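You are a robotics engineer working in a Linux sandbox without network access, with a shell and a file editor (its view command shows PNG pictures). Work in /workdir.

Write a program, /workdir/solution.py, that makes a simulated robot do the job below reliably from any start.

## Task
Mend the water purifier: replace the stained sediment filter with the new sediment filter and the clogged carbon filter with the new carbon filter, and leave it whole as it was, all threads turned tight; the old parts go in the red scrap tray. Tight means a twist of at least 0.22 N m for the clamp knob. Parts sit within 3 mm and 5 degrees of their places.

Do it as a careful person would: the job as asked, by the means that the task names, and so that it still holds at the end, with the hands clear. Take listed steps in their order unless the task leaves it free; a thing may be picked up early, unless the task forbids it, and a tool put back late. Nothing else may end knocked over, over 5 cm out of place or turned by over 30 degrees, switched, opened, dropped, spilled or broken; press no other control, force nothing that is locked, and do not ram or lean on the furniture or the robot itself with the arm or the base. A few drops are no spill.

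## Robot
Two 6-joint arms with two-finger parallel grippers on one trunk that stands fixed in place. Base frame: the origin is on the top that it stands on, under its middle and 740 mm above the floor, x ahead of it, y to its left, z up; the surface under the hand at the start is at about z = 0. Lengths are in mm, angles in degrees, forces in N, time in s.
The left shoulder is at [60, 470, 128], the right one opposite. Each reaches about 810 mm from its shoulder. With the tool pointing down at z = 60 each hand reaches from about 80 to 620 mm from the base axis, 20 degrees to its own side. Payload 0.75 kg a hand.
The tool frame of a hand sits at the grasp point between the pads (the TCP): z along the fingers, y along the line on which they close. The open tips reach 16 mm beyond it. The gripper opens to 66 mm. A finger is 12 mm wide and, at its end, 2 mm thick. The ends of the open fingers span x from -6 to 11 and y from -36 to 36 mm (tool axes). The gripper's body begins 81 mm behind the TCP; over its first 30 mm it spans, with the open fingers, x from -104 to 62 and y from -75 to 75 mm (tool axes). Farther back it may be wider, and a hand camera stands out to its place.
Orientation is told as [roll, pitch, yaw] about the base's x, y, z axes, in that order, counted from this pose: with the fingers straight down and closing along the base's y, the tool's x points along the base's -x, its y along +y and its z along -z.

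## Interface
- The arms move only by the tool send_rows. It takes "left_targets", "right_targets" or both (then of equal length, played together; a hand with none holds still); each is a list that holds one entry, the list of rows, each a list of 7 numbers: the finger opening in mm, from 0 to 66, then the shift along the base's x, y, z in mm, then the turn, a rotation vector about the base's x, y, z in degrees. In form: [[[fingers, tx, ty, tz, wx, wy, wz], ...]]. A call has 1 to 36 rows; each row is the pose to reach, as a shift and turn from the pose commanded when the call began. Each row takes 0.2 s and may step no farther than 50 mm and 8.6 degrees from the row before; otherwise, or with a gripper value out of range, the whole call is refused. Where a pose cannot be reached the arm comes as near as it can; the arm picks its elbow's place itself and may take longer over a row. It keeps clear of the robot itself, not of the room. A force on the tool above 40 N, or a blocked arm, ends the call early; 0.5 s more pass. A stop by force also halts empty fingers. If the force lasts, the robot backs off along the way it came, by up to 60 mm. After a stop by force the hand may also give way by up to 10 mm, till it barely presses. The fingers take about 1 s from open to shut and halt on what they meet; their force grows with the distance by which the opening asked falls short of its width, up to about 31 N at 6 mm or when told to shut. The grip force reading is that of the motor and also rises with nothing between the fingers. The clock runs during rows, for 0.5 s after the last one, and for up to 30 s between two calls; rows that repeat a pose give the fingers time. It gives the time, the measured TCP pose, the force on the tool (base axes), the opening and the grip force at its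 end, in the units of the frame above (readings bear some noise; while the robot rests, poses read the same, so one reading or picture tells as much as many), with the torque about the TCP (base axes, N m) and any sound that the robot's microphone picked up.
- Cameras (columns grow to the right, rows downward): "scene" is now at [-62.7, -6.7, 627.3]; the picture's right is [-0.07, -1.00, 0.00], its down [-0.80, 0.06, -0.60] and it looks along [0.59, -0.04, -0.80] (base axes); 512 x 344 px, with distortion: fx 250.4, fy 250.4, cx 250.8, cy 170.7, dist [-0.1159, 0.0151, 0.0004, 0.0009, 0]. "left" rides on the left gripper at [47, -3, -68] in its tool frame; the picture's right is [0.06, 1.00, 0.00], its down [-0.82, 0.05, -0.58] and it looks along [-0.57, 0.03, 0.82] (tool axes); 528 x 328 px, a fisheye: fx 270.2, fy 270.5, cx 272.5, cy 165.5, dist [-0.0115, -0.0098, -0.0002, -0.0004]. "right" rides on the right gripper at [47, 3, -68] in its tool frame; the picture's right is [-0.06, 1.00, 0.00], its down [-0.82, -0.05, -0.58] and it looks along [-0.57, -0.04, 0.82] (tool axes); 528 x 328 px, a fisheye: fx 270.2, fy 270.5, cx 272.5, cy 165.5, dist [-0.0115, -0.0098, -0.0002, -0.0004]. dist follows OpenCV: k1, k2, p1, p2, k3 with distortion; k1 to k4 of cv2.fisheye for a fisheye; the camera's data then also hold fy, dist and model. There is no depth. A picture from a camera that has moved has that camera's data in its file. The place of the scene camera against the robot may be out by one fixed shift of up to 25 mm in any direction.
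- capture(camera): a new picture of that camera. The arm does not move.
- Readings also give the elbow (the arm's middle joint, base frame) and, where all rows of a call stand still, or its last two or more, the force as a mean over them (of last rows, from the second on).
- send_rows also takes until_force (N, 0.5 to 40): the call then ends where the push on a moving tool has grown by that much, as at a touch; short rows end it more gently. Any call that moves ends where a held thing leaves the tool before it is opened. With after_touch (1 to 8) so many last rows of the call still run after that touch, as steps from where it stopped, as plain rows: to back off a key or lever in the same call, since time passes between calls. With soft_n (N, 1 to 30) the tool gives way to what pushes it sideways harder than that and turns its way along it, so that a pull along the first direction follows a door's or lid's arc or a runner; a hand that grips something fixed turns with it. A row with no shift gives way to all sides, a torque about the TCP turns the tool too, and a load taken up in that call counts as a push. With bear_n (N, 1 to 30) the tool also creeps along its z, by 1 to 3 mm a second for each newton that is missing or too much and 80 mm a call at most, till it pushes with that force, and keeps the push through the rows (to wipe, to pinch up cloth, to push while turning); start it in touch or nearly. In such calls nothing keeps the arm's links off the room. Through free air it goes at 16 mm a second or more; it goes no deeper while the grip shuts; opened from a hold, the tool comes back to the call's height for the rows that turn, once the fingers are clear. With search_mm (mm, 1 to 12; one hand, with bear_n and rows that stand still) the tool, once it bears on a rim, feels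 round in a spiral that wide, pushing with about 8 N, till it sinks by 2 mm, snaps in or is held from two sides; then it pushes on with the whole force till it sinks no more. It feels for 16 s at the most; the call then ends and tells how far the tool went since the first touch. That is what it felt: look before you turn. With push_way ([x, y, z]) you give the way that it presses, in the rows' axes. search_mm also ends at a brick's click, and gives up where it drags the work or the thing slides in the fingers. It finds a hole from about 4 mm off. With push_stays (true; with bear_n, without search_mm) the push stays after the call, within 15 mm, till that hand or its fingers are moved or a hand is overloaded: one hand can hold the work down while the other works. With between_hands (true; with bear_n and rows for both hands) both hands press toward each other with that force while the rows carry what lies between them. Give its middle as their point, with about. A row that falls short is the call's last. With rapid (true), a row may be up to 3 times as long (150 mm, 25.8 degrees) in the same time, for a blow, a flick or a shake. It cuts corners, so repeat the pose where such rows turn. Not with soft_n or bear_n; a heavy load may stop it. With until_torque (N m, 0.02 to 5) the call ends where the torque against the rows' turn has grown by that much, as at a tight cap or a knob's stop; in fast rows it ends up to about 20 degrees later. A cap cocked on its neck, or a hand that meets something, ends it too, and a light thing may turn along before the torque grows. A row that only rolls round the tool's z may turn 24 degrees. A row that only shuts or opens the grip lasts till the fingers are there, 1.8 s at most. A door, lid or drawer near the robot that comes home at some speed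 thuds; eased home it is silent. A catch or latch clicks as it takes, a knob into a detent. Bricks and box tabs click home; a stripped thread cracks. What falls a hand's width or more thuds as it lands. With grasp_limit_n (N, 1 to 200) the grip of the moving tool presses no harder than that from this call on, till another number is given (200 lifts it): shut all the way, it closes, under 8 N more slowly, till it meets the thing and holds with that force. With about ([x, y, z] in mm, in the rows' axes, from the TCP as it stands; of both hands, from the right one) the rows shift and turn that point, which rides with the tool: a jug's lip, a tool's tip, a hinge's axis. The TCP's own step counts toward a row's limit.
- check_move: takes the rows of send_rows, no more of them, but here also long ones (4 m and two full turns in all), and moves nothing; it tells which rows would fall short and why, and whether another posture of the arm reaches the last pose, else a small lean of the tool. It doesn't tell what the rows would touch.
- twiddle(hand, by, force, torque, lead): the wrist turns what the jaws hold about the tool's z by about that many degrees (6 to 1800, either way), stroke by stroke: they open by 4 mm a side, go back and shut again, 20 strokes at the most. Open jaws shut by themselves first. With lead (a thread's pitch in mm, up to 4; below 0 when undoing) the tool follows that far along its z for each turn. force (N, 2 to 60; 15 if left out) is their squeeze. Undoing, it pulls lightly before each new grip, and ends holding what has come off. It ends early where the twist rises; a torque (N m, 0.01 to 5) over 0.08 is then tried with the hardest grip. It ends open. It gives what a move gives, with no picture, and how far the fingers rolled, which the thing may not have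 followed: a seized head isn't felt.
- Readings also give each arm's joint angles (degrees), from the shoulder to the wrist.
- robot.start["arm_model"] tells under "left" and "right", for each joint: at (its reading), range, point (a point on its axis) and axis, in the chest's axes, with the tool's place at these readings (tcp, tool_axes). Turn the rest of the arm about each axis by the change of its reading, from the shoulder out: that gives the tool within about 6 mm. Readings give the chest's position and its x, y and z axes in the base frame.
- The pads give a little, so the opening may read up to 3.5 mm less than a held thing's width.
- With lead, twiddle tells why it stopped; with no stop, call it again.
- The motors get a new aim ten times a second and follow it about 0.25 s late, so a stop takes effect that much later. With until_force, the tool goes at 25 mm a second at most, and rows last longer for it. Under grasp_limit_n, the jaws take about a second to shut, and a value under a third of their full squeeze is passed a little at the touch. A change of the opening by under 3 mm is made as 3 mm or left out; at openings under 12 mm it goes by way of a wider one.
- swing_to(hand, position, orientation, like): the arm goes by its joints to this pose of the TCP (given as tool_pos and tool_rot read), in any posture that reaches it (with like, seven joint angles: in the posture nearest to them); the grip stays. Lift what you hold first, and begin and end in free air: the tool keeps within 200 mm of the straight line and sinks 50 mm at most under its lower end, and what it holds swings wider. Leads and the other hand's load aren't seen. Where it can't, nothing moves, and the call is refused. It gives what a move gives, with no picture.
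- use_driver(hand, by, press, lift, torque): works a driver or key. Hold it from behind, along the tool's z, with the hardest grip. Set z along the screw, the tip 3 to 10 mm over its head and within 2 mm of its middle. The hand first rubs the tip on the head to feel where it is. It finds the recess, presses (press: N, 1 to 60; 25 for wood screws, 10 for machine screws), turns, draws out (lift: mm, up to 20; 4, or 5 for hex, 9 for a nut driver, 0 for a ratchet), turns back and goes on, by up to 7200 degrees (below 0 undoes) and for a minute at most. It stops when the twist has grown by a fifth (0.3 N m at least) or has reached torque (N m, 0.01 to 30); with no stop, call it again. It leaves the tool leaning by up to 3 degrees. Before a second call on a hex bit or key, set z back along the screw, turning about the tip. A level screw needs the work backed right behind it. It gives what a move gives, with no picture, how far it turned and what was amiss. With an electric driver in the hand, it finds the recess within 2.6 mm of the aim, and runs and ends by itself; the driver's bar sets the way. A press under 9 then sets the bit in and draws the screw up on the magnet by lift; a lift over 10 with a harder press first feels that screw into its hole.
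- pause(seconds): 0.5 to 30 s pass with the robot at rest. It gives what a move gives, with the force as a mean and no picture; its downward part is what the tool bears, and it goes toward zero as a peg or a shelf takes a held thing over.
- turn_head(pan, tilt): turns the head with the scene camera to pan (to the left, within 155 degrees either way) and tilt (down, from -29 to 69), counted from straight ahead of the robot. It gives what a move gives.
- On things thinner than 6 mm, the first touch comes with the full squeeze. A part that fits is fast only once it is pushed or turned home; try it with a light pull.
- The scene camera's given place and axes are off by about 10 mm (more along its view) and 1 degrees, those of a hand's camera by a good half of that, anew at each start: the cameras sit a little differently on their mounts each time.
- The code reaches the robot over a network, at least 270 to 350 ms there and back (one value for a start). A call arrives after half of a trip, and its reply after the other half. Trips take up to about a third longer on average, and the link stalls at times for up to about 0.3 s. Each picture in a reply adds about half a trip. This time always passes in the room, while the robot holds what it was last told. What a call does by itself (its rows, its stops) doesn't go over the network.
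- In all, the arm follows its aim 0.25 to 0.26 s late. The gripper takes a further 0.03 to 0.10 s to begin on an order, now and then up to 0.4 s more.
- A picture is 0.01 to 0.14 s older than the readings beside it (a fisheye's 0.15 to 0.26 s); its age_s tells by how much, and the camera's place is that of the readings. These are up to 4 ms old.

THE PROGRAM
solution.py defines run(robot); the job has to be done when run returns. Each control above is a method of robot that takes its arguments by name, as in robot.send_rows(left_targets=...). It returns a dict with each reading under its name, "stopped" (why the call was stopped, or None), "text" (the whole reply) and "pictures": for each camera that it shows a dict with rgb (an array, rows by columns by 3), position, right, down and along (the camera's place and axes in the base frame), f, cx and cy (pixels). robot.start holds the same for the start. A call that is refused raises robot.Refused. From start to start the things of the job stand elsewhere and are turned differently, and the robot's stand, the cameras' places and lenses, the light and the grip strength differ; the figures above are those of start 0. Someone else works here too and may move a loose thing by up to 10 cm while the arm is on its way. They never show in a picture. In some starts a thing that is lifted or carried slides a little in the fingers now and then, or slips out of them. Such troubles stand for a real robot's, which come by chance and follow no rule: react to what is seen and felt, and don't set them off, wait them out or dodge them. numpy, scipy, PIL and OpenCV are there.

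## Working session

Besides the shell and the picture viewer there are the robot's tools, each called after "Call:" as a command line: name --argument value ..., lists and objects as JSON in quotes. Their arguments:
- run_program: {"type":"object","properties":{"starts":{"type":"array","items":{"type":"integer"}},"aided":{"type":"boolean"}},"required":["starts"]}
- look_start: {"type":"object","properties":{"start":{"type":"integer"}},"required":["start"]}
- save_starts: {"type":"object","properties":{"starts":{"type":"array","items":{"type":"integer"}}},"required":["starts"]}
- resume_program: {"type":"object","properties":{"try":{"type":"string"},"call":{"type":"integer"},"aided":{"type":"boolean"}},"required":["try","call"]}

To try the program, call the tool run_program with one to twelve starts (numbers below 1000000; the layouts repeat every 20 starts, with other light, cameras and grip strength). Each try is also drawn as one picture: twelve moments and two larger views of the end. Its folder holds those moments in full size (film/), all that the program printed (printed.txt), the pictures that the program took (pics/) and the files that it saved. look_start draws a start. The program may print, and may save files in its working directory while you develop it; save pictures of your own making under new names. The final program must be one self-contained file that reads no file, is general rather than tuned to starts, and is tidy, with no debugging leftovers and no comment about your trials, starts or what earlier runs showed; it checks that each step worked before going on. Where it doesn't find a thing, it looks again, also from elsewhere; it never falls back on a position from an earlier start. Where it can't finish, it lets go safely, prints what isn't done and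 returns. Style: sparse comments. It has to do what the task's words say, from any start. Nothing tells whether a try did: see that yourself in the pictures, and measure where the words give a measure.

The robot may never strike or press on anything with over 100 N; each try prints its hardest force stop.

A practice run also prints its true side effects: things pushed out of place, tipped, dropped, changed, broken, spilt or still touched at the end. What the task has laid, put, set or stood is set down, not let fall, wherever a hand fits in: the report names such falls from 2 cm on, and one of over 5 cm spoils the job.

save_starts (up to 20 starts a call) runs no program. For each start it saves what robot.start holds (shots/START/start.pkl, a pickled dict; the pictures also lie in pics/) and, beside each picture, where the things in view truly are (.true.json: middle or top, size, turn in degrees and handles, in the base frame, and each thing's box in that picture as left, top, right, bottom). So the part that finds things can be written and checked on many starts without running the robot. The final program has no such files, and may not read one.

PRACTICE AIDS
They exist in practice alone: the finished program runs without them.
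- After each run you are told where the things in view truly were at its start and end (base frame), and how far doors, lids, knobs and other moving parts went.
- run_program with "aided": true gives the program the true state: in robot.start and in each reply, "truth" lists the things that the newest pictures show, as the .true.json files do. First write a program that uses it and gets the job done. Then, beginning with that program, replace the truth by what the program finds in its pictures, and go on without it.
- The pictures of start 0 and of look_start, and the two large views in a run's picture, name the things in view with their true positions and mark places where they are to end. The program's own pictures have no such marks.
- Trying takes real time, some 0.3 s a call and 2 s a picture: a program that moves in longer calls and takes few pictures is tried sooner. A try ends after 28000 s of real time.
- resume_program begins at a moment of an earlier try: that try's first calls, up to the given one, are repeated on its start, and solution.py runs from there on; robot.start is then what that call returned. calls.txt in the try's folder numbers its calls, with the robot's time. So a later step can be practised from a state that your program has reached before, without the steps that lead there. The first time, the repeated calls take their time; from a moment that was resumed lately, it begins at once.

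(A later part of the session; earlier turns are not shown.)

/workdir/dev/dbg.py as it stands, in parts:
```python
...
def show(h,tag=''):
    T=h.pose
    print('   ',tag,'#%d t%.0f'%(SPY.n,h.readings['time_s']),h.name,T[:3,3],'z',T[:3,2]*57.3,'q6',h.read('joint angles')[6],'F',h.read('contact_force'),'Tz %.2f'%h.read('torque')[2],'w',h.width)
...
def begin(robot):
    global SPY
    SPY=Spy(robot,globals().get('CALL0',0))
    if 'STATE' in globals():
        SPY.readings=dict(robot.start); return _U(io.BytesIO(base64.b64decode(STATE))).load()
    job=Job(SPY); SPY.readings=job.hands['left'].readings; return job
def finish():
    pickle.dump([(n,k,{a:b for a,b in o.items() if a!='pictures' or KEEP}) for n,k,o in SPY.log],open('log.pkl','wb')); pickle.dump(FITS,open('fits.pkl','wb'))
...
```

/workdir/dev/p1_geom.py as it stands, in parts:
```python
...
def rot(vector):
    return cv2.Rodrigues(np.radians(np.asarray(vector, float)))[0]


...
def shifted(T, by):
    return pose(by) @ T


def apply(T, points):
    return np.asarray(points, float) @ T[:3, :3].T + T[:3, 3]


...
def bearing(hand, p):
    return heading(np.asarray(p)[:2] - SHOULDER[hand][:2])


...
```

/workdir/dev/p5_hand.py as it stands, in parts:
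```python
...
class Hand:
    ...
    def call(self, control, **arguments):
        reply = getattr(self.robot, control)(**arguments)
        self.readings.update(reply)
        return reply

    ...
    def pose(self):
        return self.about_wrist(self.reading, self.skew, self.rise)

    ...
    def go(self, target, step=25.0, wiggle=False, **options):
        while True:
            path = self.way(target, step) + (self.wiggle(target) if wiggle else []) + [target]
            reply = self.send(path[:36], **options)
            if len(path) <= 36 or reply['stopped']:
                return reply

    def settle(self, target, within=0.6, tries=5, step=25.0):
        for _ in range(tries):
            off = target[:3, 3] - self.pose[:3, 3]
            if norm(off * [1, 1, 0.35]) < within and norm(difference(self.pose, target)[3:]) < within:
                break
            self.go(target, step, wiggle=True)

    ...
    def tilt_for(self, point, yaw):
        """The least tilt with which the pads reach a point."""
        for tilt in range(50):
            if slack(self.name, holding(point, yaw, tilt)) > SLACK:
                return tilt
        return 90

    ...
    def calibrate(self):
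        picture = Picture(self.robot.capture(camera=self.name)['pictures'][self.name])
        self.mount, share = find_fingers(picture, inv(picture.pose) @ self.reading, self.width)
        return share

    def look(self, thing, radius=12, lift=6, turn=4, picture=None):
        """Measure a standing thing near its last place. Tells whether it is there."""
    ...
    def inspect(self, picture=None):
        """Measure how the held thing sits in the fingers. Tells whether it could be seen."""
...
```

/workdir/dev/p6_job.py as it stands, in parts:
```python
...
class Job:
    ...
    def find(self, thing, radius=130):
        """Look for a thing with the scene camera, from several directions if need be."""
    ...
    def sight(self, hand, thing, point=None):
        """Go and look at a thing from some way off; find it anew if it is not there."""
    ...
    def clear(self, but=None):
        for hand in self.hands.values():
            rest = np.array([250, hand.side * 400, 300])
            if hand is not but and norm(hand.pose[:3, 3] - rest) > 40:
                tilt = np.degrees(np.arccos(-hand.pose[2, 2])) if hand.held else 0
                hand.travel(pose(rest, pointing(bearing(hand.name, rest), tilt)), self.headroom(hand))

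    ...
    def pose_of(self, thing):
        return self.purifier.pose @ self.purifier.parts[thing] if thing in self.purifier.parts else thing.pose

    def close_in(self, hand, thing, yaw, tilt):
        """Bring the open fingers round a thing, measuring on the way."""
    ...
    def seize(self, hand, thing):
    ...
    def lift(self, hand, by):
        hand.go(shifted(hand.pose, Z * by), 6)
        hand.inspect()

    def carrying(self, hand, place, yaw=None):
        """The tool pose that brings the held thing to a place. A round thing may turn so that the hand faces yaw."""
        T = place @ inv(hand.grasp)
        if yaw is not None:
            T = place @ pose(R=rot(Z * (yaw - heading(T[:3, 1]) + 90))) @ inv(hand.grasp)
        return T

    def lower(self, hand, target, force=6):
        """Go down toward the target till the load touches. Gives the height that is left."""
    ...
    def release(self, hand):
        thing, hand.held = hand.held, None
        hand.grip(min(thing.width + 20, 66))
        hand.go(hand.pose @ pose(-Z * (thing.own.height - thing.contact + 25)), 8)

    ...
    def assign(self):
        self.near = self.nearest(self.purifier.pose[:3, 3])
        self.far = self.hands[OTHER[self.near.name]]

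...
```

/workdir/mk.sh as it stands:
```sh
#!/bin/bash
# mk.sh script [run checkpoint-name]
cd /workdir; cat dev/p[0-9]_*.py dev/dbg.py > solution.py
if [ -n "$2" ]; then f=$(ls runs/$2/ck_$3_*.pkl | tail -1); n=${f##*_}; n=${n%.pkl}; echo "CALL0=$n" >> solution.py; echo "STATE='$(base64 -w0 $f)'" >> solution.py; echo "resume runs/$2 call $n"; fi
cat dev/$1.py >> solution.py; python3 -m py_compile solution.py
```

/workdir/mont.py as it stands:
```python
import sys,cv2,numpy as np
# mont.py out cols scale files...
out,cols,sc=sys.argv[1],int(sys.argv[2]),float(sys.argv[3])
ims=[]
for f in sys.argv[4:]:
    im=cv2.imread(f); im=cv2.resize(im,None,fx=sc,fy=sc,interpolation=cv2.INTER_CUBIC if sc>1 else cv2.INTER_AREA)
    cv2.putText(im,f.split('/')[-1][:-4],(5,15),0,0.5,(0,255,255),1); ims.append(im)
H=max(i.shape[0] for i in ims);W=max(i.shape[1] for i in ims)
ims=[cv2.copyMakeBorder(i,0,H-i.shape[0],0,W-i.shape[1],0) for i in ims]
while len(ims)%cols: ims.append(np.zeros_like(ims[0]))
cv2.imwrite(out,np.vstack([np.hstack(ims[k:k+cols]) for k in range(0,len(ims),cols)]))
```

```bash
cd /workdir && cat runs/016_start16/printed.txt | cut -c1-200 | head -14; ls runs/016_start16/pics runs/016_start2/pics | grep png | tr '\n' ' '; python3 - <<'EOF'
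import pickle
for r,i in (('016_start16',18),):
    L=pickle.load(open(f'/workdir/runs/{r}/log.pkl','rb')); print(L[i][2]['text'])
EOF
python3 mont.py v/m.png 3 1.1 $(ls runs/016_start16/pics/*right.png | sed -n 4,6p) $(ls runs/016_start2/pics/*left.png | sed -n 6,8p)
```

```text
      spot #5 purifier ok q0.56 c0.93 1.3s [327.9  69.3   0. ] y-2 watepuri[344, 50, 83]y-100t0 puricove[349, 77, 164]y-100t0
      spot #6 scrap tray ok q0.71 c1.00 0.4s [ 309.2 -290.2    0. ] y-13 redscra[317, -307, 15]y-104t0
      spot #7 spares tray ok q0.72 c0.65 0.6s [329.5 270.2   0. ] y-17 purpspar[340, 288, 7]y-108t0
      spot #8 new sediment filter ok q0.62 c0.97 0.4s [309.4 311.4   4. ] y-17 newsedi[325, 331, 54]y121t0
      spot #9 new carbon filter ok q0.76 c0.82 0.5s [319.5 244.1   4. ] y-17 newcarb[328, 254, 54]y-108t0
== survey done at call 9, t=7
      look #11 r purifier ok q0.87 c1.00 3.9s [354.7  72.2] y-10.8 d [26.8  3. ] skew [-1.5  0.1] rise -2.7 puricove[349, 77, 164]y-100t0
      look #13 r purifier ok q0.81 c1.00 1.6s [355.7  75.4] y-10.7 d [0.9 3.2] skew [-1.8 -0.5] rise -4.2 puricove[349, 77, 164]y-100t0
      look #17 r purifier ok q0.70 c0.82 0.3s [355.3  75.2] y-10.9 d [-0.3 -0.2] skew [-1.5 -0.5] rise -4.7 puricove[349, 76, 164]y-100t0
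    close_in #17 t35 right [354.3  71.3 203.9] z [ 14.3  26.6 -48.7] q6 0.5 F [3.3 8.7 3.4] Tz 0.01 w 54.1
    seize #18 t38 right [352.3  71.4 203.3] z [ 14.2  26.4 -48.8] q6 0.5 F [0.4 1.4 0.5] Tz -0.07 w 32.8
      STOP 19 stopped in row 11 (right hand): the held thing left the tool; the commanded pose is now the measured one
      inspect #20 cover ok [41.4  0.8 72.5] axis [-32.4   1.5] at [352.5  73.3 174.6] y-11.2 puricove[349, 77, 164]y-100t0
    lift #20 t41 right [352.2  70.2 258.1] z [ 14.2  26.6 -48.7] q6 0.6 F [-5.  -9.9 -5.1] Tz 0.02 w 0.0
000_left.png 000_right.png 000_scene.png 004_left.png 005_right.png 006_scene.png 007_scene.png 008_scene.png 009_scene.png 010_scene.png 012_right.png 015_right.png 021_right.png 025_right.png 029_right.png 035_right.png 041_left.png 044_scene.png 046_left.png 049_left.png 000_left.png 000_right.png 000_scene.png 003_left.png 004_right.png 006_scene.png 007_scene.png 008_scene.png 009_scene.png 010_scene.png 013_left.png 015_left.png 019_left.png 025_left.png 029_left.png 033_left.png 039_left.png 045_right.png 047_right.png 051_right.png 054_right.png 057_right.png time_s: 41.0
left_tool_pos: [249.3, 400.3, 303.2]
left_tool_rot: [0.2, -0.1, -20.2]
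left_contact_force: [0.7, -0.8, 0.3]
left_torque: [0.0, -0.03, 0.04]
left_gripper_width: 66.0
left_grasp_force: 0.2
left_joint angles: [20.4, -27.8, 0.0, 102.0, -0.2, 105.7, 0.1]
left_elbow: [-21.9, 500.1, 420.8]
right_tool_pos: [347.6, 70.9, 261.9]
right_tool_rot: [2.1, -31.2, 60.3]
right_contact_force: [-5.0, -9.9, -5.1]
right_torque: [0.05, -0.02, 0.02]
right_gripper_width: 0.0
right_grasp_force: 25.4
right_joint angles: [61.5, 36.4, 0.0, 34.5, 1.6, 78.0, 0.6]
right_elbow: [167.9, -271.7, 333.9]
right joints allow a turn about the tool's z of: [170.0, -170.0]
chest position: [-0.1, 0.1, 128.0]
chest axes: [[1.0, 0.0, 0.0], [0.0, 1.0, 0.0], [0.0, 0.0, 1.0]]
head pan, tilt: [-9.1, 47.5]
stopped in row 11 (right hand): the held thing left the tool; the commanded pose is now the measured one
```

View /workdir/v/m.png

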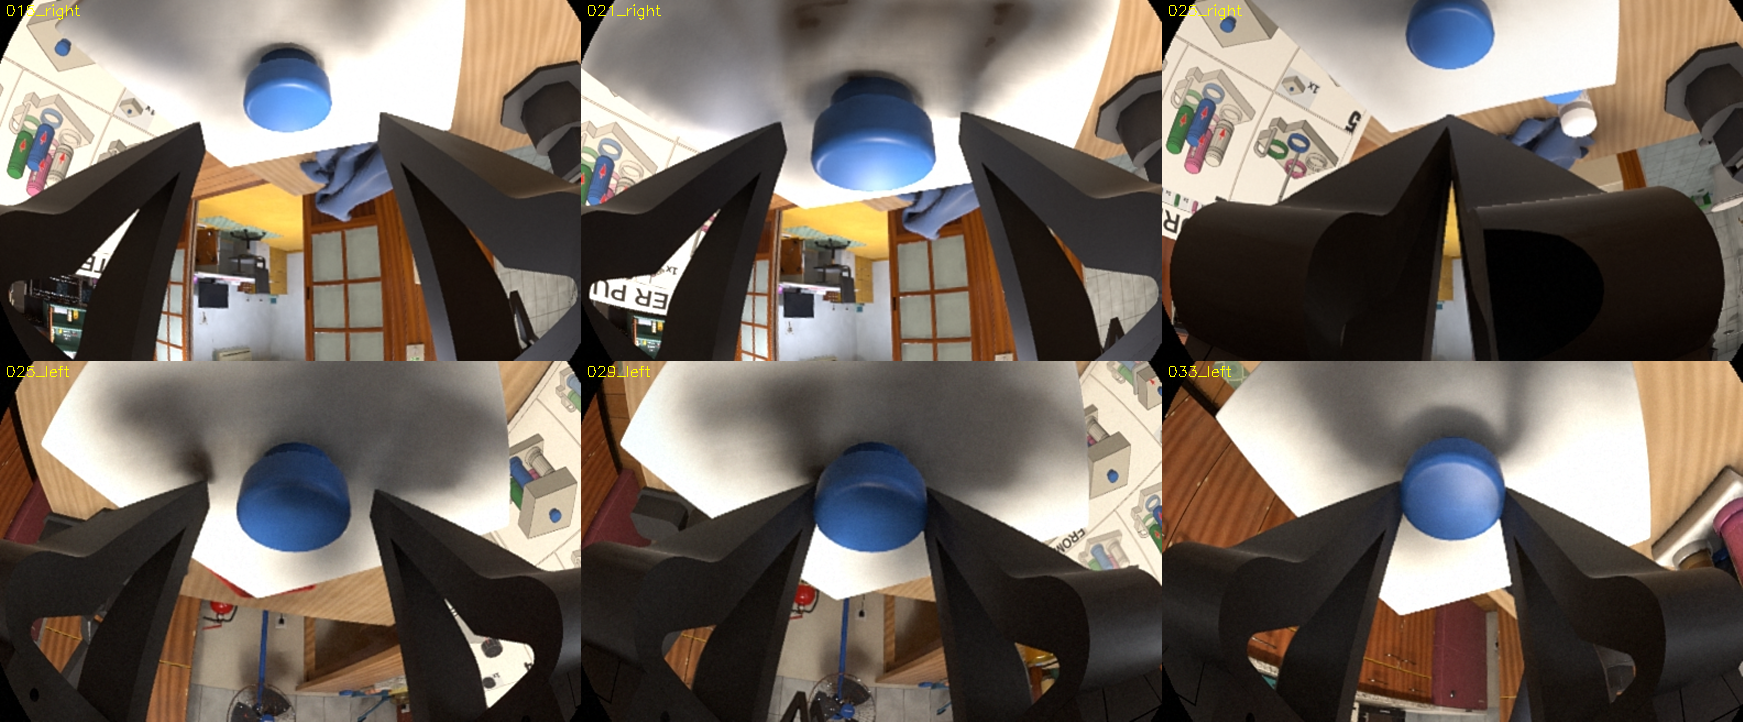

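```bash
cd /workdir && cat > dev/e13.py <<'EOF'
def run(robot):
    job=begin(robot)
    try:
        job.clear()
        for h in job.hands.values(): h.calibrate()
        job.find(job.purifier,480); job.assign(); h=job.far; part=job.cover
        job.sight(h,job.purifier)
        for rep in range(2):
            point=apply(job.pose_of(part),Z*part.contact); yaw=bearing(h.name,point)
            job.close_in(h,part,yaw,h.tilt_for(point+Z*60,yaw))
            job.seize(h,part); h.inspect(); job.lift(h,60); T=h.pose
            if h.width>20:
                h.call('pause',seconds=8); h.inspect()
                for k in range(2):
                    h.go(shifted(T,-(rot(Z*yaw)@X)*200),32); h.inspect(); h.go(T,32); h.inspect(); show(h)
            if h.width>20:
                target=job.carrying(h,job.purifier.pose@job.seats[part])
                h.settle(shifted(target,Z*20),.8,step=8); h.inspect()
                target=job.carrying(h,job.purifier.pose@job.seats[part])
                h.settle(shifted(target,Z*15),.8,step=8); h.inspect()
                job.lower(h,target); h.inspect()
            job.release(h); job.purifier.parts[part]=job.seats[part]; h.look(job.purifier)
    finally: finish()
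EOF
./mk.sh e13
```

```text
(no output)
```

Call:
run_program --starts '[16,36,2]' --aided true

```text
start 16: the program ran to its end; ended at 202 s after 83 calls; force stops 0; side effects: none; picture: runs/017_start16/film.png
truly, at the start (base frame, mm): water purifier middle [344.0, 50.0, 83.0], turned -100.0 degrees; new sediment filter middle [325.0, 331.0, 54.0], turned 121.0 degrees; new carbon filter middle [328.0, 254.0, 54.0], turned -108.0 degrees; membrane filter middle [379.0, 33.0, 76.0], turned -100.0 degrees; purifier cover middle [349.0, 77.0, 164.0], turned -100.0 degrees; stained sediment filter middle [318.0, 121.0, 76.0], turned -100.0 degrees; clogged carbon filter middle [304.0, 47.0, 76.0], turned -100.0 degrees; scrap top [317.0, -307.0, 4.0], turned -104.0 degrees; purple spares tray middle [340.0, 288.0, 7.0], turned -108.0 degrees; purifier leaflet middle [569.0, -23.0, 133.0], turned -88.0 degrees; red scrap tray middle [317.0, -307.0, 15.0], turned -104.0 degrees
truly, at the end (base frame, mm): water purifier middle [344.0, 50.0, 83.0], turned -100.0 degrees; new sediment filter middle [325.0, 331.0, 54.0], turned 121.0 degrees; new carbon filter middle [328.0, 254.0, 54.0], turned -108.0 degrees; purifier cover middle [348.0, 77.0, 164.0], turned -100.0 degrees; stained sediment filter middle [318.0, 121.0, 76.0], turned -100.0 degrees; clogged carbon filter middle [304.0, 47.0, 76.0], turned -100.0 degrees; scrap top [317.0, -307.0, 4.0], turned -104.0 degrees; purifier leaflet middle [569.0, -23.0, 133.0], turned -88.0 degrees; purple spares tray middle [340.0, 288.0, 7.0], turned -108.0 degrees; blue shorts middle [461.0, 528.0, 34.0], its own corners (two of the hem, then the upper outer ends) [[471.0, 574.0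, 1.0], [342.0, 565.0, 1.0], [343.0, 460.0, 6.0], [491.0, 435.0, 2.0]], the middle of its top edge [385.0, 508.0, 1.0], 18% lying open; red scrap tray middle [317.0, -307.0, 15.0], turned -104.0 degrees
.99 0.7s [355.4  75.1] y-10.8 d [0.3 0.5] skew [-1.8 -0.6] rise -4.7 puricove[348, 77, 164]y-100t0
      look #52 r purifier ok q0.67 c0.84 0.3s [355.2  76.5] y-10.7 d [-0.2  1.4] skew [-1.6 -0.8] rise -5.1 puricove[348, 77, 164]y-100t0
    close_in #52 t128 right [351.4  71.6 205.6] z [ 14.5  27.6 -48.1] q6 -0.1 F [-3.8 -5.7 -2.7] Tz -0.02 w 53.7
    seize #53 t130 right [352.9  71.6 206.2] z [ 14.7  27.7 -47.9] q6 -0.1 F [ 0.6  1.6 -0.1] Tz -0.03 w 32.8
      inspect #54 cover ok [37.9 -0.1 72.2] axis [-31.4  -0.4] at [356.3  78.7 125. ] y-10.4 puricove[349, 77, 164]y-100t0
      inspect #56 cover ok [37.3  0.1 72.5] axis [-31.   -0.6] at [356.8  78.8 183.9] y-10.2 puricove[349, 78, 223]y-100t0
    lift #56 t134 right [353.3  71.7 265.1] z [ 14.5  27.5 -48.2] q6 0.0 F [ -6.8 -13.9  -9.1] Tz 0.06 w 32.8
      inspect #58 cover ok [37.2  0.2 72.8] axis [-31.   -0.6] at [357.3  80.  184.3] y-10.4 puricove[349, 78, 224]y-100t0
      inspect #60 cover ok [37.2  0.3 72.9] axis [-31.1  -0.7] at [262.7 -95.6 186.2] y-10.6 puricove[256, -98, 227]y-100t0
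      inspect #62 cover ok [37.8 -0.1 72.3] axis [-31.2  -0.3] at [355.5  75.8 180.6] y-9.9 puricove[348, 75, 220]y-100t0
     #62 t150 right [352.1  69.7 261.8] z [ 14.4  27.2 -48.3] q6 -0.1 F [ -7.2 -13.6  -9. ] Tz 0.00 w 32.8
      inspect #64 cover ok [37.5  0.1 72.6] axis [-31.3  -0.4] at [262.9 -96.  185.8] y-9.9 puricove[256, -98, 226]y-100t0
      inspect #66 cover ok [37.5  0.2 72.8] axis [-31.1  -0.7] at [353.6  77.9 180.2] y-9.9 puricove[346, 76, 220]y-100t0
     #66 t157 right [350.   70.5 261.6] z [ 14.5  27.7 -48.1] q6 -0.4 F [ -7.5 -13.6  -8.8] Tz 0.04 w 32.8
      inspect #72 cover ok [35.6  0.2 73.9] axis [-29.5  -0.7] at [355.9  79.3 147.6] y-10.8 puricove[348, 76, 187]y-100t2
      inspect #78 cover ok [34.8  0.1 74.2] axis [-28.6  -0.6] at [355.8  80.  141.6] y-10.2 puricove[347, 78, 181]y-100t2
      STOP 79 stopped in row 3 (right hand): the force on the tool changed by as much as was asked; the commanded pose now l
    lower 8.3 #79 t197 right [349.8  72.2 215. ] z [ 14.3  25.6 -49.2] q6 0.4 F [-2.1 -1.8 -4.6] Tz -0.05 w 32.8
      inspect #80 cover ok [34.6  0.3 74.4] axis [-28.5  -0.9] at [354.3  79.3 133.3] y-10.3 puricove[346, 77, 173]y-100t1
    release #82 t202 right [343.3  59.1 242.7] z [ 14.5  26.1 -48.9] q6 0.3 F [ 5.1 10.1  2.7] Tz -0.04 w 53.7
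      look #83 r purifier ok q0.81 c1.00 0.7s [355.6  73.9] y-10.9 d [ 0.4 -2.7] skew [-2.1 -0.3] rise -3.6 puricove[348, 77, 164]y-100t0

start 36: the program crashed; ended at 78 s after 34 calls; force stops 0; side effects: none; picture: runs/017_start36/film.png
truly, at the start (base frame, mm): water purifier middle [344.0, 50.0, 83.0], turned -100.0 degrees; new sediment filter middle [325.0, 331.0, 54.0], turned 121.0 degrees; new carbon filter middle [328.0, 254.0, 54.0], turned -108.0 degrees; membrane filter middle [379.0, 33.0, 76.0], turned -100.0 degrees; filter head middle [349.0, 77.0, 135.0], turned -100.0 degrees; purifier cover middle [349.0, 77.0, 164.0], turned -100.0 degrees; stained sediment filter middle [318.0, 121.0, 76.0], turned -100.0 degrees; clogged carbon filter middle [304.0, 47.0, 76.0], turned -100.0 degrees; scrap top [317.0, -307.0, 4.0], turned -104.0 degrees; purple spares tray middle [340.0, 288.0, 7.0], turned -108.0 degrees; red scrap tray middle [317.0, -307.0, 15.0], turned -104.0 degrees; purifier leaflet middle [569.0, -23.0, 133.0], turned -88.0 degrees
truly, at the end (base frame, mm): water purifier middle [344.0, 50.0, 83.0], turned -100.0 degrees; new sediment filter middle [325.0, 331.0, 54.0], turned 121.0 degrees; new carbon filter middle [328.0, 254.0, 54.0], turned -108.0 degrees; membrane filter middle [379.0, 33.0, 76.0], turned -100.0 degrees; filter head middle [349.0, 77.0, 135.0], turned -100.0 degrees; purifier cover middle [146.0, -228.0, 39.0], turned 89.0 degrees; clamp knob middle [349.0, 77.0, 162.0], turned -100.0 degrees; stained sediment filter middle [318.0, 121.0, 76.0], turned -100.0 degrees; clogged carbon filter middle [304.0, 47.0, 76.0], turned -100.0 degrees; scrap top [317.0, -307.0,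 4.0], turned -104.0 degrees; purifier leaflet middle [569.0, -23.0, 133.0], turned -88.0 degrees; purple spares tray middle [340.0, 288.0, 7.0], turned -108.0 degrees; blue shorts middle [461.0, 528.0, 34.0], its own corners (two of the hem, then the upper outer ends) [[471.0, 574.0, 1.0], [342.0, 565.0, 1.0], [343.0, 461.0, 6.0], [491.0, 435.0, 2.0]], the middle of its top edge [385.0, 508.0, 1.0], 18% lying open; red scrap tray middle [317.0, -307.0, 15.0], turned -104.0 degrees
   inspect #17 cover ok [36.8  0.5 71.1] axis [-30.6  -0.7] at [354.6  74.7 124.9] y-10.5 puricove[349, 77, 164]y-100t0
      inspect #19 cover ok [35.1  0.5 72.1] axis [-29.1  -0.7] at [355.3  76.  183.7] y-10.4 puricove[349, 78, 223]y-100t1
    lift #19 t43 right [352.5  69.2 263.5] z [ 13.8  26.2 -49. ] q6 0.2 F [ -7.3 -14.1  -9.1] Tz 0.12 w 33.0
      inspect #21 cover ok [35.2  0.3 71.9] axis [-29.1  -0.7] at [355.6  76.3 184.2] y-10.4 puricove[349, 79, 223]y-100t1
      STOP 22 stopped in row 9 (right hand): the held thing left the tool; the commanded pose is now the measured one
      inspect #23 cover ok [35.7  0.7 70.4] axis [-31.7  -0.4] at [262.7 -96.7 190.5] y-12.9 puricove[147, -228, 39]y89t178
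      inspect #25 cover FAIL [35.7  0.7 70.4] axis [-31.7  -0.4] at [354.6  76.1 181.8] y-12.5 puricove[146, -228, 39]y89t180
     #25 t60 right [352.7  70.6 260.5] z [ 13.8  26.1 -49.1] q6 0.2 F [-6.  -9.6 -4.7] Tz -0.01 w 0.0
      inspect #27 cover ok [42.6  0.9 72. ] axis [-36.8  -1.2] at [ 257.8 -103.5  182.2] y-12.6 puricove[146, -228, 39]y89t180
      inspect #29 cover FAIL [42.6  0.9 72. ] axis [-36.8  -1.2] at [349.1  67.6 176.4] y-12.0 puricove[146, -228, 39]y89t180
     #29 t67 right [349.7  66.3 260. ] z [ 13.7  26.4 -49. ] q6 -0.2 F [ -7.2 -12.4  -7.3] Tz 0.05 w 0.0
    release #31 t74 right [344.8  56.  273.7] z [ 13.1  25.1 -49.8] q6 -0.2 F [ 1.8  2.3 -1.9] Tz -0.03 w 54.3
      look #32 r purifier FAIL q0.36 c0.17 0.4s [353.9  73.5] y-11.2 d [0. 0.] skew [-1.8  0.6] rise -1.8 filthead[349, 77, 135]y-100t0 puricove[146, -228, 39]y89t180 clamknob[349, 77, 162]y-100t0
      look #34 r purifier FAIL q0.45 c0.55 1.3s [353.9  73.5] y-11.2 d [0. 0.] skew [-1.8  0.6] rise -1.8 filthead[349, 77, 135]y-100t0 puricove[146, -228, 39]y89t180 clamknob[349, 77, 162]y-100t0
Traceback (most recent call last):
  File "solution.py", line 1074, in run
    job.close_in(h,part,yaw,h.tilt_for(point+Z*60,yaw))
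    ~~~~~~~~~~~~^^^^^^^^^^^^^^^^^^^^^^^^^^^^^^^^^^^^^^^
  File "solution.py", line 1040, in g
    o=f(j,h,*a,**k); show(h,name+(' %.1f'%o if isinstance(o,float) else '')); return o
  File "solution.py", line 879, in close_in
    raise Trouble(f'the {thing.name} is not where it was seen')
<run_path>.Trouble: the cover is not where it was seen

start 2: the program ran to its end; ended at 216 s after 88 calls; force stops 0; side effects: none; picture: runs/017_start2/film.png
truly, at the start (base frame, mm): water purifier middle [251.0, -89.0, 83.0], turned -39.0 degrees; new sediment filter middle [286.0, 212.0, 54.0], turned 13.0 degrees; new carbon filter middle [350.0, 154.0, 54.0], turned -57.0 degrees; membrane filter middle [283.0, -66.0, 76.0], turned -39.0 degrees; mineral filter middle [224.0, -18.0, 76.0], turned -39.0 degrees; purifier cover middle [229.0, -72.0, 164.0], turned -39.0 degrees; stained sediment filter middle [176.0, -77.0, 76.0], turned -39.0 degrees; clogged carbon filter middle [235.0, -125.0, 76.0], turned -39.0 degrees; scrap top [284.0, -423.0, 4.0], turned -52.0 degrees; blue shorts middle [461.0, 428.0, 34.0], its own corners (two of the hem, then the upper outer ends) [[471.0, 474.0, 1.0], [342.0, 465.0, 1.0], [343.0, 360.0, 6.0], [491.0, 335.0, 2.0]], the middle of its top edge [385.0, 408.0, 1.0], 18% lying open; red scrap tray middle [284.0, -423.0, 15.0], turned -52.0 degrees; purifier leaflet middle [562.0, -103.0, 133.0], turned -88.0 degrees; purple spares tray middle [330.0, 185.0, 7.0], turned -57.0 degrees
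truly, at the end (base frame, mm): water purifier middle [251.0, -89.0, 83.0], turned -39.0 degrees; new sediment filter middle [286.0, 212.0, 54.0], turned 13.0 degrees; new carbon filter middle [350.0, 154.0, 54.0], turned -57.0 degrees; membrane filter middle [283.0, -66.0, 76.0], turned -39.0 degrees; mineral filter middle [224.0, -18.0, 76.0], turned -39.0 degrees; purifier cover middle [229.0, -73.0, 164.0], turned -39.0 degrees; stained sediment filter middle [176.0, -77.0, 76.0], turned -39.0 degrees; clogged carbon filter middle [235.0, -125.0, 76.0], turned -39.0 degrees; scrap top [284.0, -423.0, 4.0], turned -52.0 degrees; red scrap tray middle [284.0, -423.0, 15.0], turned -52.0 degrees; purple spares tray middle [330.0, 185.0, 7.0], turned -57.0 degrees; purifier leaflet middle [562.0, -103.0, 133.0], turned -88.0 degrees
er ok q0.80 c0.96 0.3s [236.4 -71.2] y-37.3 d [-0.8  0.9] skew [ 1.7 -1.1] rise -0.9 puricove[229, -72, 164]y-39t0
      look #58 l purifier ok q0.80 c0.88 0.3s [236.9 -71.2] y-37.3 d [0.5 0.1] skew [ 1.8 -1.2] rise -0.8 puricove[229, -72, 164]y-39t0
    close_in #58 t144 left [235.5 -68.4 204.5] z [  6.1 -19.5 -53.5] q6 -0.1 F [-1.6  5.5 -3.3] Tz 0.03 w 53.9
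    seize #59 t146 left [235.7 -68.7 205.5] z [  6.2 -19.5 -53.5] q6 -0.1 F [-0.4 -0.7 -0.2] Tz -0.01 w 32.9
      inspect #60 cover ok [25.8  0.2 75.4] axis [-20.7  -0.4] at [236.6 -71.4 125.8] y-37.4 puricove[229, -72, 164]y-39t0
      inspect #62 cover ok [25.6  0.1 75.6] axis [-20.5  -0.3] at [237.1 -72.7 190.2] y-37.5 puricove[229, -73, 229]y-39t1
    lift #62 t150 left [235.9 -69.1 269.9] z [  6.4 -20.  -53.3] q6 0.2 F [-4.9 14.  -9.3] Tz -0.07 w 32.9
      inspect #64 cover ok [25.7  0.1 75.6] axis [-20.5  -0.2] at [236.8 -73.5 190.8] y-37.5 puricove[229, -74, 229]y-39t1
      inspect #66 cover ok [25.7  0.2 75.5] axis [-20.5  -0.3] at [175.7 116.6 192.7] y-37.1 puricove[169, 116, 232]y-39t1
      inspect #68 cover ok [25.8  0.1 75.5] axis [-20.6  -0.3] at [234.8 -69.6 187.5] y-37.6 puricove[227, -70, 226]y-39t0
     #68 t167 left [233.6 -66.6 267.2] z [  6.4 -19.7 -53.4] q6 0.4 F [-4.9 12.5 -9.4] Tz 0.04 w 32.9
      inspect #70 cover ok [25.9  0.2 75.5] axis [-20.6  -0.3] at [176.7 113.5 195.6] y-37.6 puricove[170, 114, 234]y-40t1
      inspect #72 cover ok [26.   0.1 75.6] axis [-20.6  -0.3] at [235.2 -69.4 186.4] y-38.0 puricove[227, -70, 225]y-40t0
     #72 t173 left [233.8 -66.  266.2] z [  6.3 -20.1 -53.3] q6 -0.2 F [-4.2 13.1 -9.5] Tz -0.09 w 32.9
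      inspect #78 cover ok [24.9  0.2 76. ] axis [-19.7  -0.4] at [240.  -70.1 148.7] y-37.0 puricove[232, -70, 187]y-39t1
      inspect #83 cover ok [24.8  0.2 75.9] axis [-19.6  -0.3] at [236.5 -71.6 140.6] y-37.2 puricove[229, -72, 179]y-39t1
      STOP 84 stopped in row 3 (left hand): the force on the tool changed by as much as was asked; the commanded pose now li
    lower 12.7 #84 t211 left [236.3 -69.7 217.6] z [  5.7 -19.  -53.8] q6 0.0 F [ 0.2  1.6 -3.3] Tz -0.01 w 32.9
      inspect #85 cover ok [24.8  0.1 76. ] axis [-19.6  -0.3] at [236.7 -72.7 137.8] y-37.2 puricove[229, -73, 176]y-39t1
    release #87 t215 left [232.1 -57.8 239.1] z [  5.5 -18.4 -54. ] q6 0.0 F [ 1.5 -1.  -3.1] Tz -0.01 w 53.9
      look #88 l purifier ok q0.90 c0.96 0.6s [237.1 -72.2] y-37.5 d [ 0.2 -1. ] skew [ 1.7 -1.2] rise -0.9 puricove[229, -73, 164]y-39t0
```

```bash
cd /workdir && for r in 16 36 2; do echo == $r; grep -v "look\|spot" runs/017_start$r/printed.txt | cut -c1-150; done
```

```text
== 16
    close_in #16 t41 right [351.3  73.4 205.6] z [ 13.9  27.5 -48.3] q6 -0.2 F [-2.1 -2.3  0.1] Tz -0.06 w 54.1
    seize #17 t43 right [353.1  73.5 206.1] z [ 14.1  27.6 -48.2] q6 -0.2 F [1.2 2.9 0.4] Tz -0.01 w 32.8
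      inspect #18 cover ok [39.  -0.4 71.5] axis [-31.3  -0. ] at [355.3  79.  124.9] y-10.4 puricove[349, 78, 164]y-100t0
      inspect #20 cover ok [38.7 -0.3 71.7] axis [-31.1  -0.2] at [355.5  78.6 183.2] y-10.3 puricove[349, 78, 223]y-100t0
    lift #20 t47 right [353.4  73.3 264.5] z [ 13.9  27.3 -48.4] q6 0.0 F [ -7.5 -12.6  -7.4] Tz 0.04 w 32.8
      inspect #22 cover ok [38.8 -0.4 71.5] axis [-31.1  -0.2] at [355.6  79.  183.6] y-10.3 puricove[349, 79, 223]y-100t0
      inspect #24 cover ok [38.7 -0.2 71.8] axis [-31.2  -0.3] at [261.3 -95.4 186.5] y-10.7 puricove[255, -96, 227]y-100t1
      inspect #26 cover ok [38.8 -0.3 71.7] axis [-31.1  -0.2] at [353.1  78.  180.4] y-10.4 puricove[347, 78, 220]y-100t0
     #26 t63 right [350.7  72.3 261.7] z [ 14.1  27.6 -48.2] q6 0.3 F [2.7 5.4 1.6] Tz 0.01 w 32.8
      inspect #28 cover ok [38.9 -0.2 71.7] axis [-31.2  -0.3] at [259.7 -97.  186.6] y-10.3 puricove[254, -98, 227]y-100t0
      inspect #30 cover ok [39.2 -0.4 71.5] axis [-31.3  -0. ] at [353.   78.  178.6] y-9.7 puricove[347, 78, 218]y-100t0
     #30 t70 right [351.2  73.4 260. ] z [ 13.7  27.3 -48.5] q6 -0.1 F [ -7.5 -14.3  -9.3] Tz 0.05 w 32.8
      inspect #36 cover ok [38.7 -0.3 71.9] axis [-31.   -0.1] at [354.4  77.1 146.6] y-10.7 puricove[347, 76, 186]y-101t1
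      inspect #41 cover ok [38.9 -0.5 71.6] axis [-31.1   0.1] at [355.   76.5 141.3] y-10.4 puricove[348, 76, 180]y-100t1
      STOP 42 stopped in row 5 (right hand): the force on the tool changed by as much as was asked; the commanded pose now l
    lower 2.1 #42 t108 right [351.5  71.9 208.5] z [ 14.8  27.4 -48.1] q6 0.2 F [-0.3 -0.8 -3. ] Tz 0.08 w 32.8
      inspect #43 cover ok [38.7 -0.4 71.8] axis [-30.9  -0. ] at [355.1  77.4 127.2] y-10.4 puricove[348, 76, 166]y-100t1
    release #45 t112 right [343.4  57.3 233.7] z [ 14.7  27.7 -47.9] q6 0.2 F [ 6.  11.1  2.4] Tz 0.02 w 53.7
    close_in #52 t128 right [351.4  71.6 205.6] z [ 14.5  27.6 -48.1] q6 -0.1 F [-3.8 -5.7 -2.7] Tz -0.02 w 53.7
    seize #53 t130 right [352.9  71.6 206.2] z [ 14.7  27.7 -47.9] q6 -0.1 F [ 0.6  1.6 -0.1] Tz -0.03 w 32.8
      inspect #54 cover ok [37.9 -0.1 72.2] axis [-31.4  -0.4] at [356.3  78.7 125. ] y-10.4 puricove[349, 77, 164]y-100t0
      inspect #56 cover ok [37.3  0.1 72.5] axis [-31.   -0.6] at [356.8  78.8 183.9] y-10.2 puricove[349, 78, 223]y-100t0
    lift #56 t134 right [353.3  71.7 265.1] z [ 14.5  27.5 -48.2] q6 0.0 F [ -6.8 -13.9  -9.1] Tz 0.06 w 32.8
      inspect #58 cover ok [37.2  0.2 72.8] axis [-31.   -0.6] at [357.3  80.  184.3] y-10.4 puricove[349, 78, 224]y-100t0
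      inspect #60 cover ok [37.2  0.3 72.9] axis [-31.1  -0.7] at [262.7 -95.6 186.2] y-10.6 puricove[256, -98, 227]y-100t0
      inspect #62 cover ok [37.8 -0.1 72.3] axis [-31.2  -0.3] at [355.5  75.8 180.6] y-9.9 puricove[348, 75, 220]y-100t0
     #62 t150 right [352.1  69.7 261.8] z [ 14.4  27.2 -48.3] q6 -0.1 F [ -7.2 -13.6  -9. ] Tz 0.00 w 32.8
      inspect #64 cover ok [37.5  0.1 72.6] axis [-31.3  -0.4] at [262.9 -96.  185.8] y-9.9 puricove[256, -98, 226]y-100t0
      inspect #66 cover ok [37.5  0.2 72.8] axis [-31.1  -0.7] at [353.6  77.9 180.2] y-9.9 puricove[346, 76, 220]y-100t0
     #66 t157 right [350.   70.5 261.6] z [ 14.5  27.7 -48.1] q6 -0.4 F [ -7.5 -13.6  -8.8] Tz 0.04 w 32.8
      inspect #72 cover ok [35.6  0.2 73.9] axis [-29.5  -0.7] at [355.9  79.3 147.6] y-10.8 puricove[348, 76, 187]y-100t2
      inspect #78 cover ok [34.8  0.1 74.2] axis [-28.6  -0.6] at [355.8  80.  141.6] y-10.2 puricove[347, 78, 181]y-100t2
      STOP 79 stopped in row 3 (right hand): the force on the tool changed by as much as was asked; the commanded pose now l
    lower 8.3 #79 t197 right [349.8  72.2 215. ] z [ 14.3  25.6 -49.2] q6 0.4 F [-2.1 -1.8 -4.6] Tz -0.05 w 32.8
      inspect #80 cover ok [34.6  0.3 74.4] axis [-28.5  -0.9] at [354.3  79.3 133.3] y-10.3 puricove[346, 77, 173]y-100t1
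    release #82 t202 right [343.3  59.1 242.7] z [ 14.5  26.1 -48.9] q6 0.3 F [ 5.1 10.1  2.7] Tz -0.04 w 53.7
== 36
    close_in #15 t36 right [352.8  68.6 204.5] z [ 14.4  26.4 -48.8] q6 -0.2 F [0.3 0.4 0. ] Tz -0.01 w 53.9
    seize #16 t39 right [352.3  69.1 204.7] z [ 14.2  26.5 -48.8] q6 -0.2 F [-1.  -2.1  0.4] Tz -0.02 w 33.0
      inspect #17 cover ok [36.8  0.5 71.1] axis [-30.6  -0.7] at [354.6  74.7 124.9] y-10.5 puricove[349, 77, 164]y-100t0
      inspect #19 cover ok [35.1  0.5 72.1] axis [-29.1  -0.7] at [355.3  76.  183.7] y-10.4 puricove[349, 78, 223]y-100t1
    lift #19 t43 right [352.5  69.2 263.5] z [ 13.8  26.2 -49. ] q6 0.2 F [ -7.3 -14.1  -9.1] Tz 0.12 w 33.0
      inspect #21 cover ok [35.2  0.3 71.9] axis [-29.1  -0.7] at [355.6  76.3 184.2] y-10.4 puricove[349, 79, 223]y-100t1
      STOP 22 stopped in row 9 (right hand): the held thing left the tool; the commanded pose is now the measured one
      inspect #23 cover ok [35.7  0.7 70.4] axis [-31.7  -0.4] at [262.7 -96.7 190.5] y-12.9 puricove[147, -228, 39]y89t178
      inspect #25 cover FAIL [35.7  0.7 70.4] axis [-31.7  -0.4] at [354.6  76.1 181.8] y-12.5 puricove[146, -228, 39]y89t180
     #25 t60 right [352.7  70.6 260.5] z [ 13.8  26.1 -49.1] q6 0.2 F [-6.  -9.6 -4.7] Tz -0.01 w 0.0
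      inspect #27 cover ok [42.6  0.9 72. ] axis [-36.8  -1.2] at [ 257.8 -103.5  182.2] y-12.6 puricove[146, -228, 39]y89t180
      inspect #29 cover FAIL [42.6  0.9 72. ] axis [-36.8  -1.2] at [349.1  67.6 176.4] y-12.0 puricove[146, -228, 39]y89t180
     #29 t67 right [349.7  66.3 260. ] z [ 13.7  26.4 -49. ] q6 -0.2 F [ -7.2 -12.4  -7.3] Tz 0.05 w 0.0
    release #31 t74 right [344.8  56.  273.7] z [ 13.1  25.1 -49.8] q6 -0.2 F [ 1.8  2.3 -1.9] Tz -0.03 w 54.3
Traceback (most recent call last):
  File "solution.py", line 1074, in run
    job.close_in(h,part,yaw,h.tilt_for(point+Z*60,yaw))
    ~~~~~~~~~~~~^^^^^^^^^^^^^^^^^^^^^^^^^^^^^^^^^^^^^^^
  File "solution.py", line 1040, in g
    o=f(j,h,*a,**k); show(h,name+(' %.1f'%o if isinstance(o,float) else '')); return o
  File "solution.py", line 879, in close_in
    raise Trouble(f'the {thing.name} is not where it was seen')
<run_path>.Trouble: the cover is not where it was seen
== 2
    close_in #16 t39 left [236.2 -70.1 205.5] z [  6.5 -19.4 -53.5] q6 0.6 F [ 2.  -7.8  2.3] Tz -0.01 w 53.9
    seize #17 t42 left [235.8 -69.9 205.7] z [  6.4 -19.4 -53.5] q6 0.6 F [ 0.4 -0.6 -0.7] Tz -0.02 w 32.9
      inspect #18 cover ok [27.5  0.2 75.5] axis [-20.6  -0.5] at [236.4 -71.1 125.4] y-37.2 puricove[228, -72, 164]y-39t0
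      inspect #20 cover ok [26.9  0.1 75.8] axis [-20.1  -0.3] at [237.7 -71.7 189.7] y-37.7 puricove[229, -72, 228]y-39t1
    lift #20 t46 left [236.6 -69.9 270.2] z [  6.6 -19.4 -53.5] q6 0.7 F [-3.7 13.2 -9.8] Tz -0.08 w 32.9
      inspect #22 cover ok [26.9  0.1 75.7] axis [-20.3  -0.5] at [237.5 -72.3 190.1] y-37.7 puricove[229, -73, 229]y-39t1
      inspect #24 cover ok [27.   0.2 75.9] axis [-20.1  -0.3] at [176.2 118.2 190.3] y-37.4 puricove[169, 118, 229]y-39t1
      inspect #26 cover ok [27.1  0.2 75.8] axis [-20.3  -0.4] at [235.6 -70.6 188.7] y-37.8 puricove[227, -71, 227]y-39t0
     #26 t62 left [234.4 -69.3 269.2] z [  6.6 -19.3 -53.5] q6 0.8 F [-5.5 13.4 -8.6] Tz -0.04 w 32.9
      inspect #28 cover ok [27.1  0.2 75.9] axis [-20.1  -0.2] at [175.3 115.6 192.2] y-37.8 puricove[169, 116, 231]y-40t0
      inspect #30 cover ok [27.3  0.2 75.8] axis [-20.3  -0.3] at [233.8 -69.2 186.5] y-38.2 puricove[226, -70, 225]y-40t0
     #30 t70 left [233.  -67.9 267. ] z [  6.3 -19.4 -53.5] q6 0.5 F [-4.4 13.7 -8.8] Tz -0.04 w 32.9
      inspect #36 cover ok [26.6  0.2 76. ] axis [-19.6  -0.3] at [236.4 -70.3 148.5] y-37.0 puricove[228, -71, 187]y-39t1
      inspect #40 cover ok [26.6  0.1 76. ] axis [-19.6  -0.3] at [237.3 -71.1 138.7] y-37.3 puricove[229, -72, 177]y-39t0
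      STOP 41 stopped in row 3 (left hand): the force on the tool changed by as much as was asked; the commanded pose now li
    lower 11.0 #41 t103 left [237.1 -70.8 216.6] z [  6.2 -18.7 -53.8] q6 0.8 F [ 1.  -0.9 -1.3] Tz 0.00 w 32.9
      inspect #42 cover ok [26.6  0.1 76.1] axis [-19.6  -0.2] at [237.5 -71.9 136. ] y-37.3 puricove[229, -73, 175]y-39t0
    release #44 t108 left [232.4 -60.  238.7] z [  5.7 -18.1 -54.1] q6 0.8 F [-0.9 -0.5 -3.8] Tz -0.01 w 53.9
    close_in #58 t144 left [235.5 -68.4 204.5] z [  6.1 -19.5 -53.5] q6 -0.1 F [-1.6  5.5 -3.3] Tz 0.03 w 53.9
    seize #59 t146 left [235.7 -68.7 205.5] z [  6.2 -19.5 -53.5] q6 -0.1 F [-0.4 -0.7 -0.2] Tz -0.01 w 32.9
      inspect #60 cover ok [25.8  0.2 75.4] axis [-20.7  -0.4] at [236.6 -71.4 125.8] y-37.4 puricove[229, -72, 164]y-39t0
      inspect #62 cover ok [25.6  0.1 75.6] axis [-20.5  -0.3] at [237.1 -72.7 190.2] y-37.5 puricove[229, -73, 229]y-39t1
    lift #62 t150 left [235.9 -69.1 269.9] z [  6.4 -20.  -53.3] q6 0.2 F [-4.9 14.  -9.3] Tz -0.07 w 32.9
      inspect #64 cover ok [25.7  0.1 75.6] axis [-20.5  -0.2] at [236.8 -73.5 190.8] y-37.5 puricove[229, -74, 229]y-39t1
      inspect #66 cover ok [25.7  0.2 75.5] axis [-20.5  -0.3] at [175.7 116.6 192.7] y-37.1 puricove[169, 116, 232]y-39t1
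      inspect #68 cover ok [25.8  0.1 75.5] axis [-20.6  -0.3] at [234.8 -69.6 187.5] y-37.6 puricove[227, -70, 226]y-39t0
     #68 t167 left [233.6 -66.6 267.2] z [  6.4 -19.7 -53.4] q6 0.4 F [-4.9 12.5 -9.4] Tz 0.04 w 32.9
      inspect #70 cover ok [25.9  0.2 75.5] axis [-20.6  -0.3] at [176.7 113.5 195.6] y-37.6 puricove[170, 114, 234]y-40t1
      inspect #72 cover ok [26.   0.1 75.6] axis [-20.6  -0.3] at [235.2 -69.4 186.4] y-38.0 puricove[227, -70, 225]y-40t0
     #72 t173 left [233.8 -66.  266.2] z [  6.3 -20.1 -53.3] q6 -0.2 F [-4.2 13.1 -9.5] Tz -0.09 w 32.9
      inspect #78 cover ok [24.9  0.2 76. ] axis [-19.7  -0.4] at [240.  -70.1 148.7] y-37.0 puricove[232, -70, 187]y-39t1
      inspect #83 cover ok [24.8  0.2 75.9] axis [-19.6  -0.3] at [236.5 -71.6 140.6] y-37.2 puricove[229, -72, 179]y-39t1
      STOP 84 stopped in row 3 (left hand): the force on the tool changed by as much as was asked; the commanded pose now li
    lower 12.7 #84 t211 left [236.3 -69.7 217.6] z [  5.7 -19.  -53.8] q6 0.0 F [ 0.2  1.6 -3.3] Tz -0.01 w 32.9
      inspect #85 cover ok [24.8  0.1 76. ] axis [-19.6  -0.3] at [236.7 -72.7 137.8] y-37.2 puricove[229, -73, 176]y-39t1
    release #87 t215 left [232.1 -57.8 239.1] z [  5.5 -18.4 -54. ] q6 0.0 F [ 1.5 -1.  -3.1] Tz -0.01 w 53.9
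```

```bash
cd /workdir && python3 - <<'EOF'
import pickle
L=pickle.load(open(f'/workdir/runs/017_start36/log.pkl','rb'))
for i in (21,22,23): print(i+1,L[i][0],[k for k in L[i][2] if not k.startswith(('left','right'))],L[i][2]['text'].split('\n')[-2:], L[i][2].get('right_tool_pos'), L[i][2].get('time_s'))
import numpy as np; print(np.array(L[21][1]['right_targets'][0])[:,1:3].T)
EOF
python3 mont.py v/m.png 3 1.1 $(ls runs/017_start36/pics/*right.png | sed -n 8,11p) $(ls runs/017_start36/film/*.png | sed -n '9p;12p')
```

```text
22 send_rows ['stopped', 'text', 'time_s', 'chest position', 'chest axes', 'head pan, tilt', 'stopped in row 9 (right hand)', 'truth', 'pictures'] ['head pan, tilt: [-3.7, 56.2]', 'stopped in row 9 (right hand): the held thing left the tool; the commanded pose is now the measured one'] [256.8, -98.8, 272.2] 56.8
23 capture ['stopped', 'text', 'taken', 'truth', 'pictures'] ['taken'] None None
24 send_rows ['stopped', 'text', 'time_s', 'chest position', 'chest axes', 'head pan, tilt', 'truth', 'pictures'] ['chest axes: [[1.0, 0.0, 0.0], [0.0, 1.0, 0.0], [0.0, 0.0, 1.0]]', 'head pan, tilt: [-3.7, 56.2]'] [348.9, 74.6, 263.5] 60.2
[[  -7.698  -16.771  -27.949  -40.98   -54.742  -67.773  -78.951  -88.023
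   -95.721  -95.721]
 [ -14.171  -30.872  -51.45   -75.438 -100.772 -124.759 -145.337 -162.038
  -176.209 -176.209]]
```

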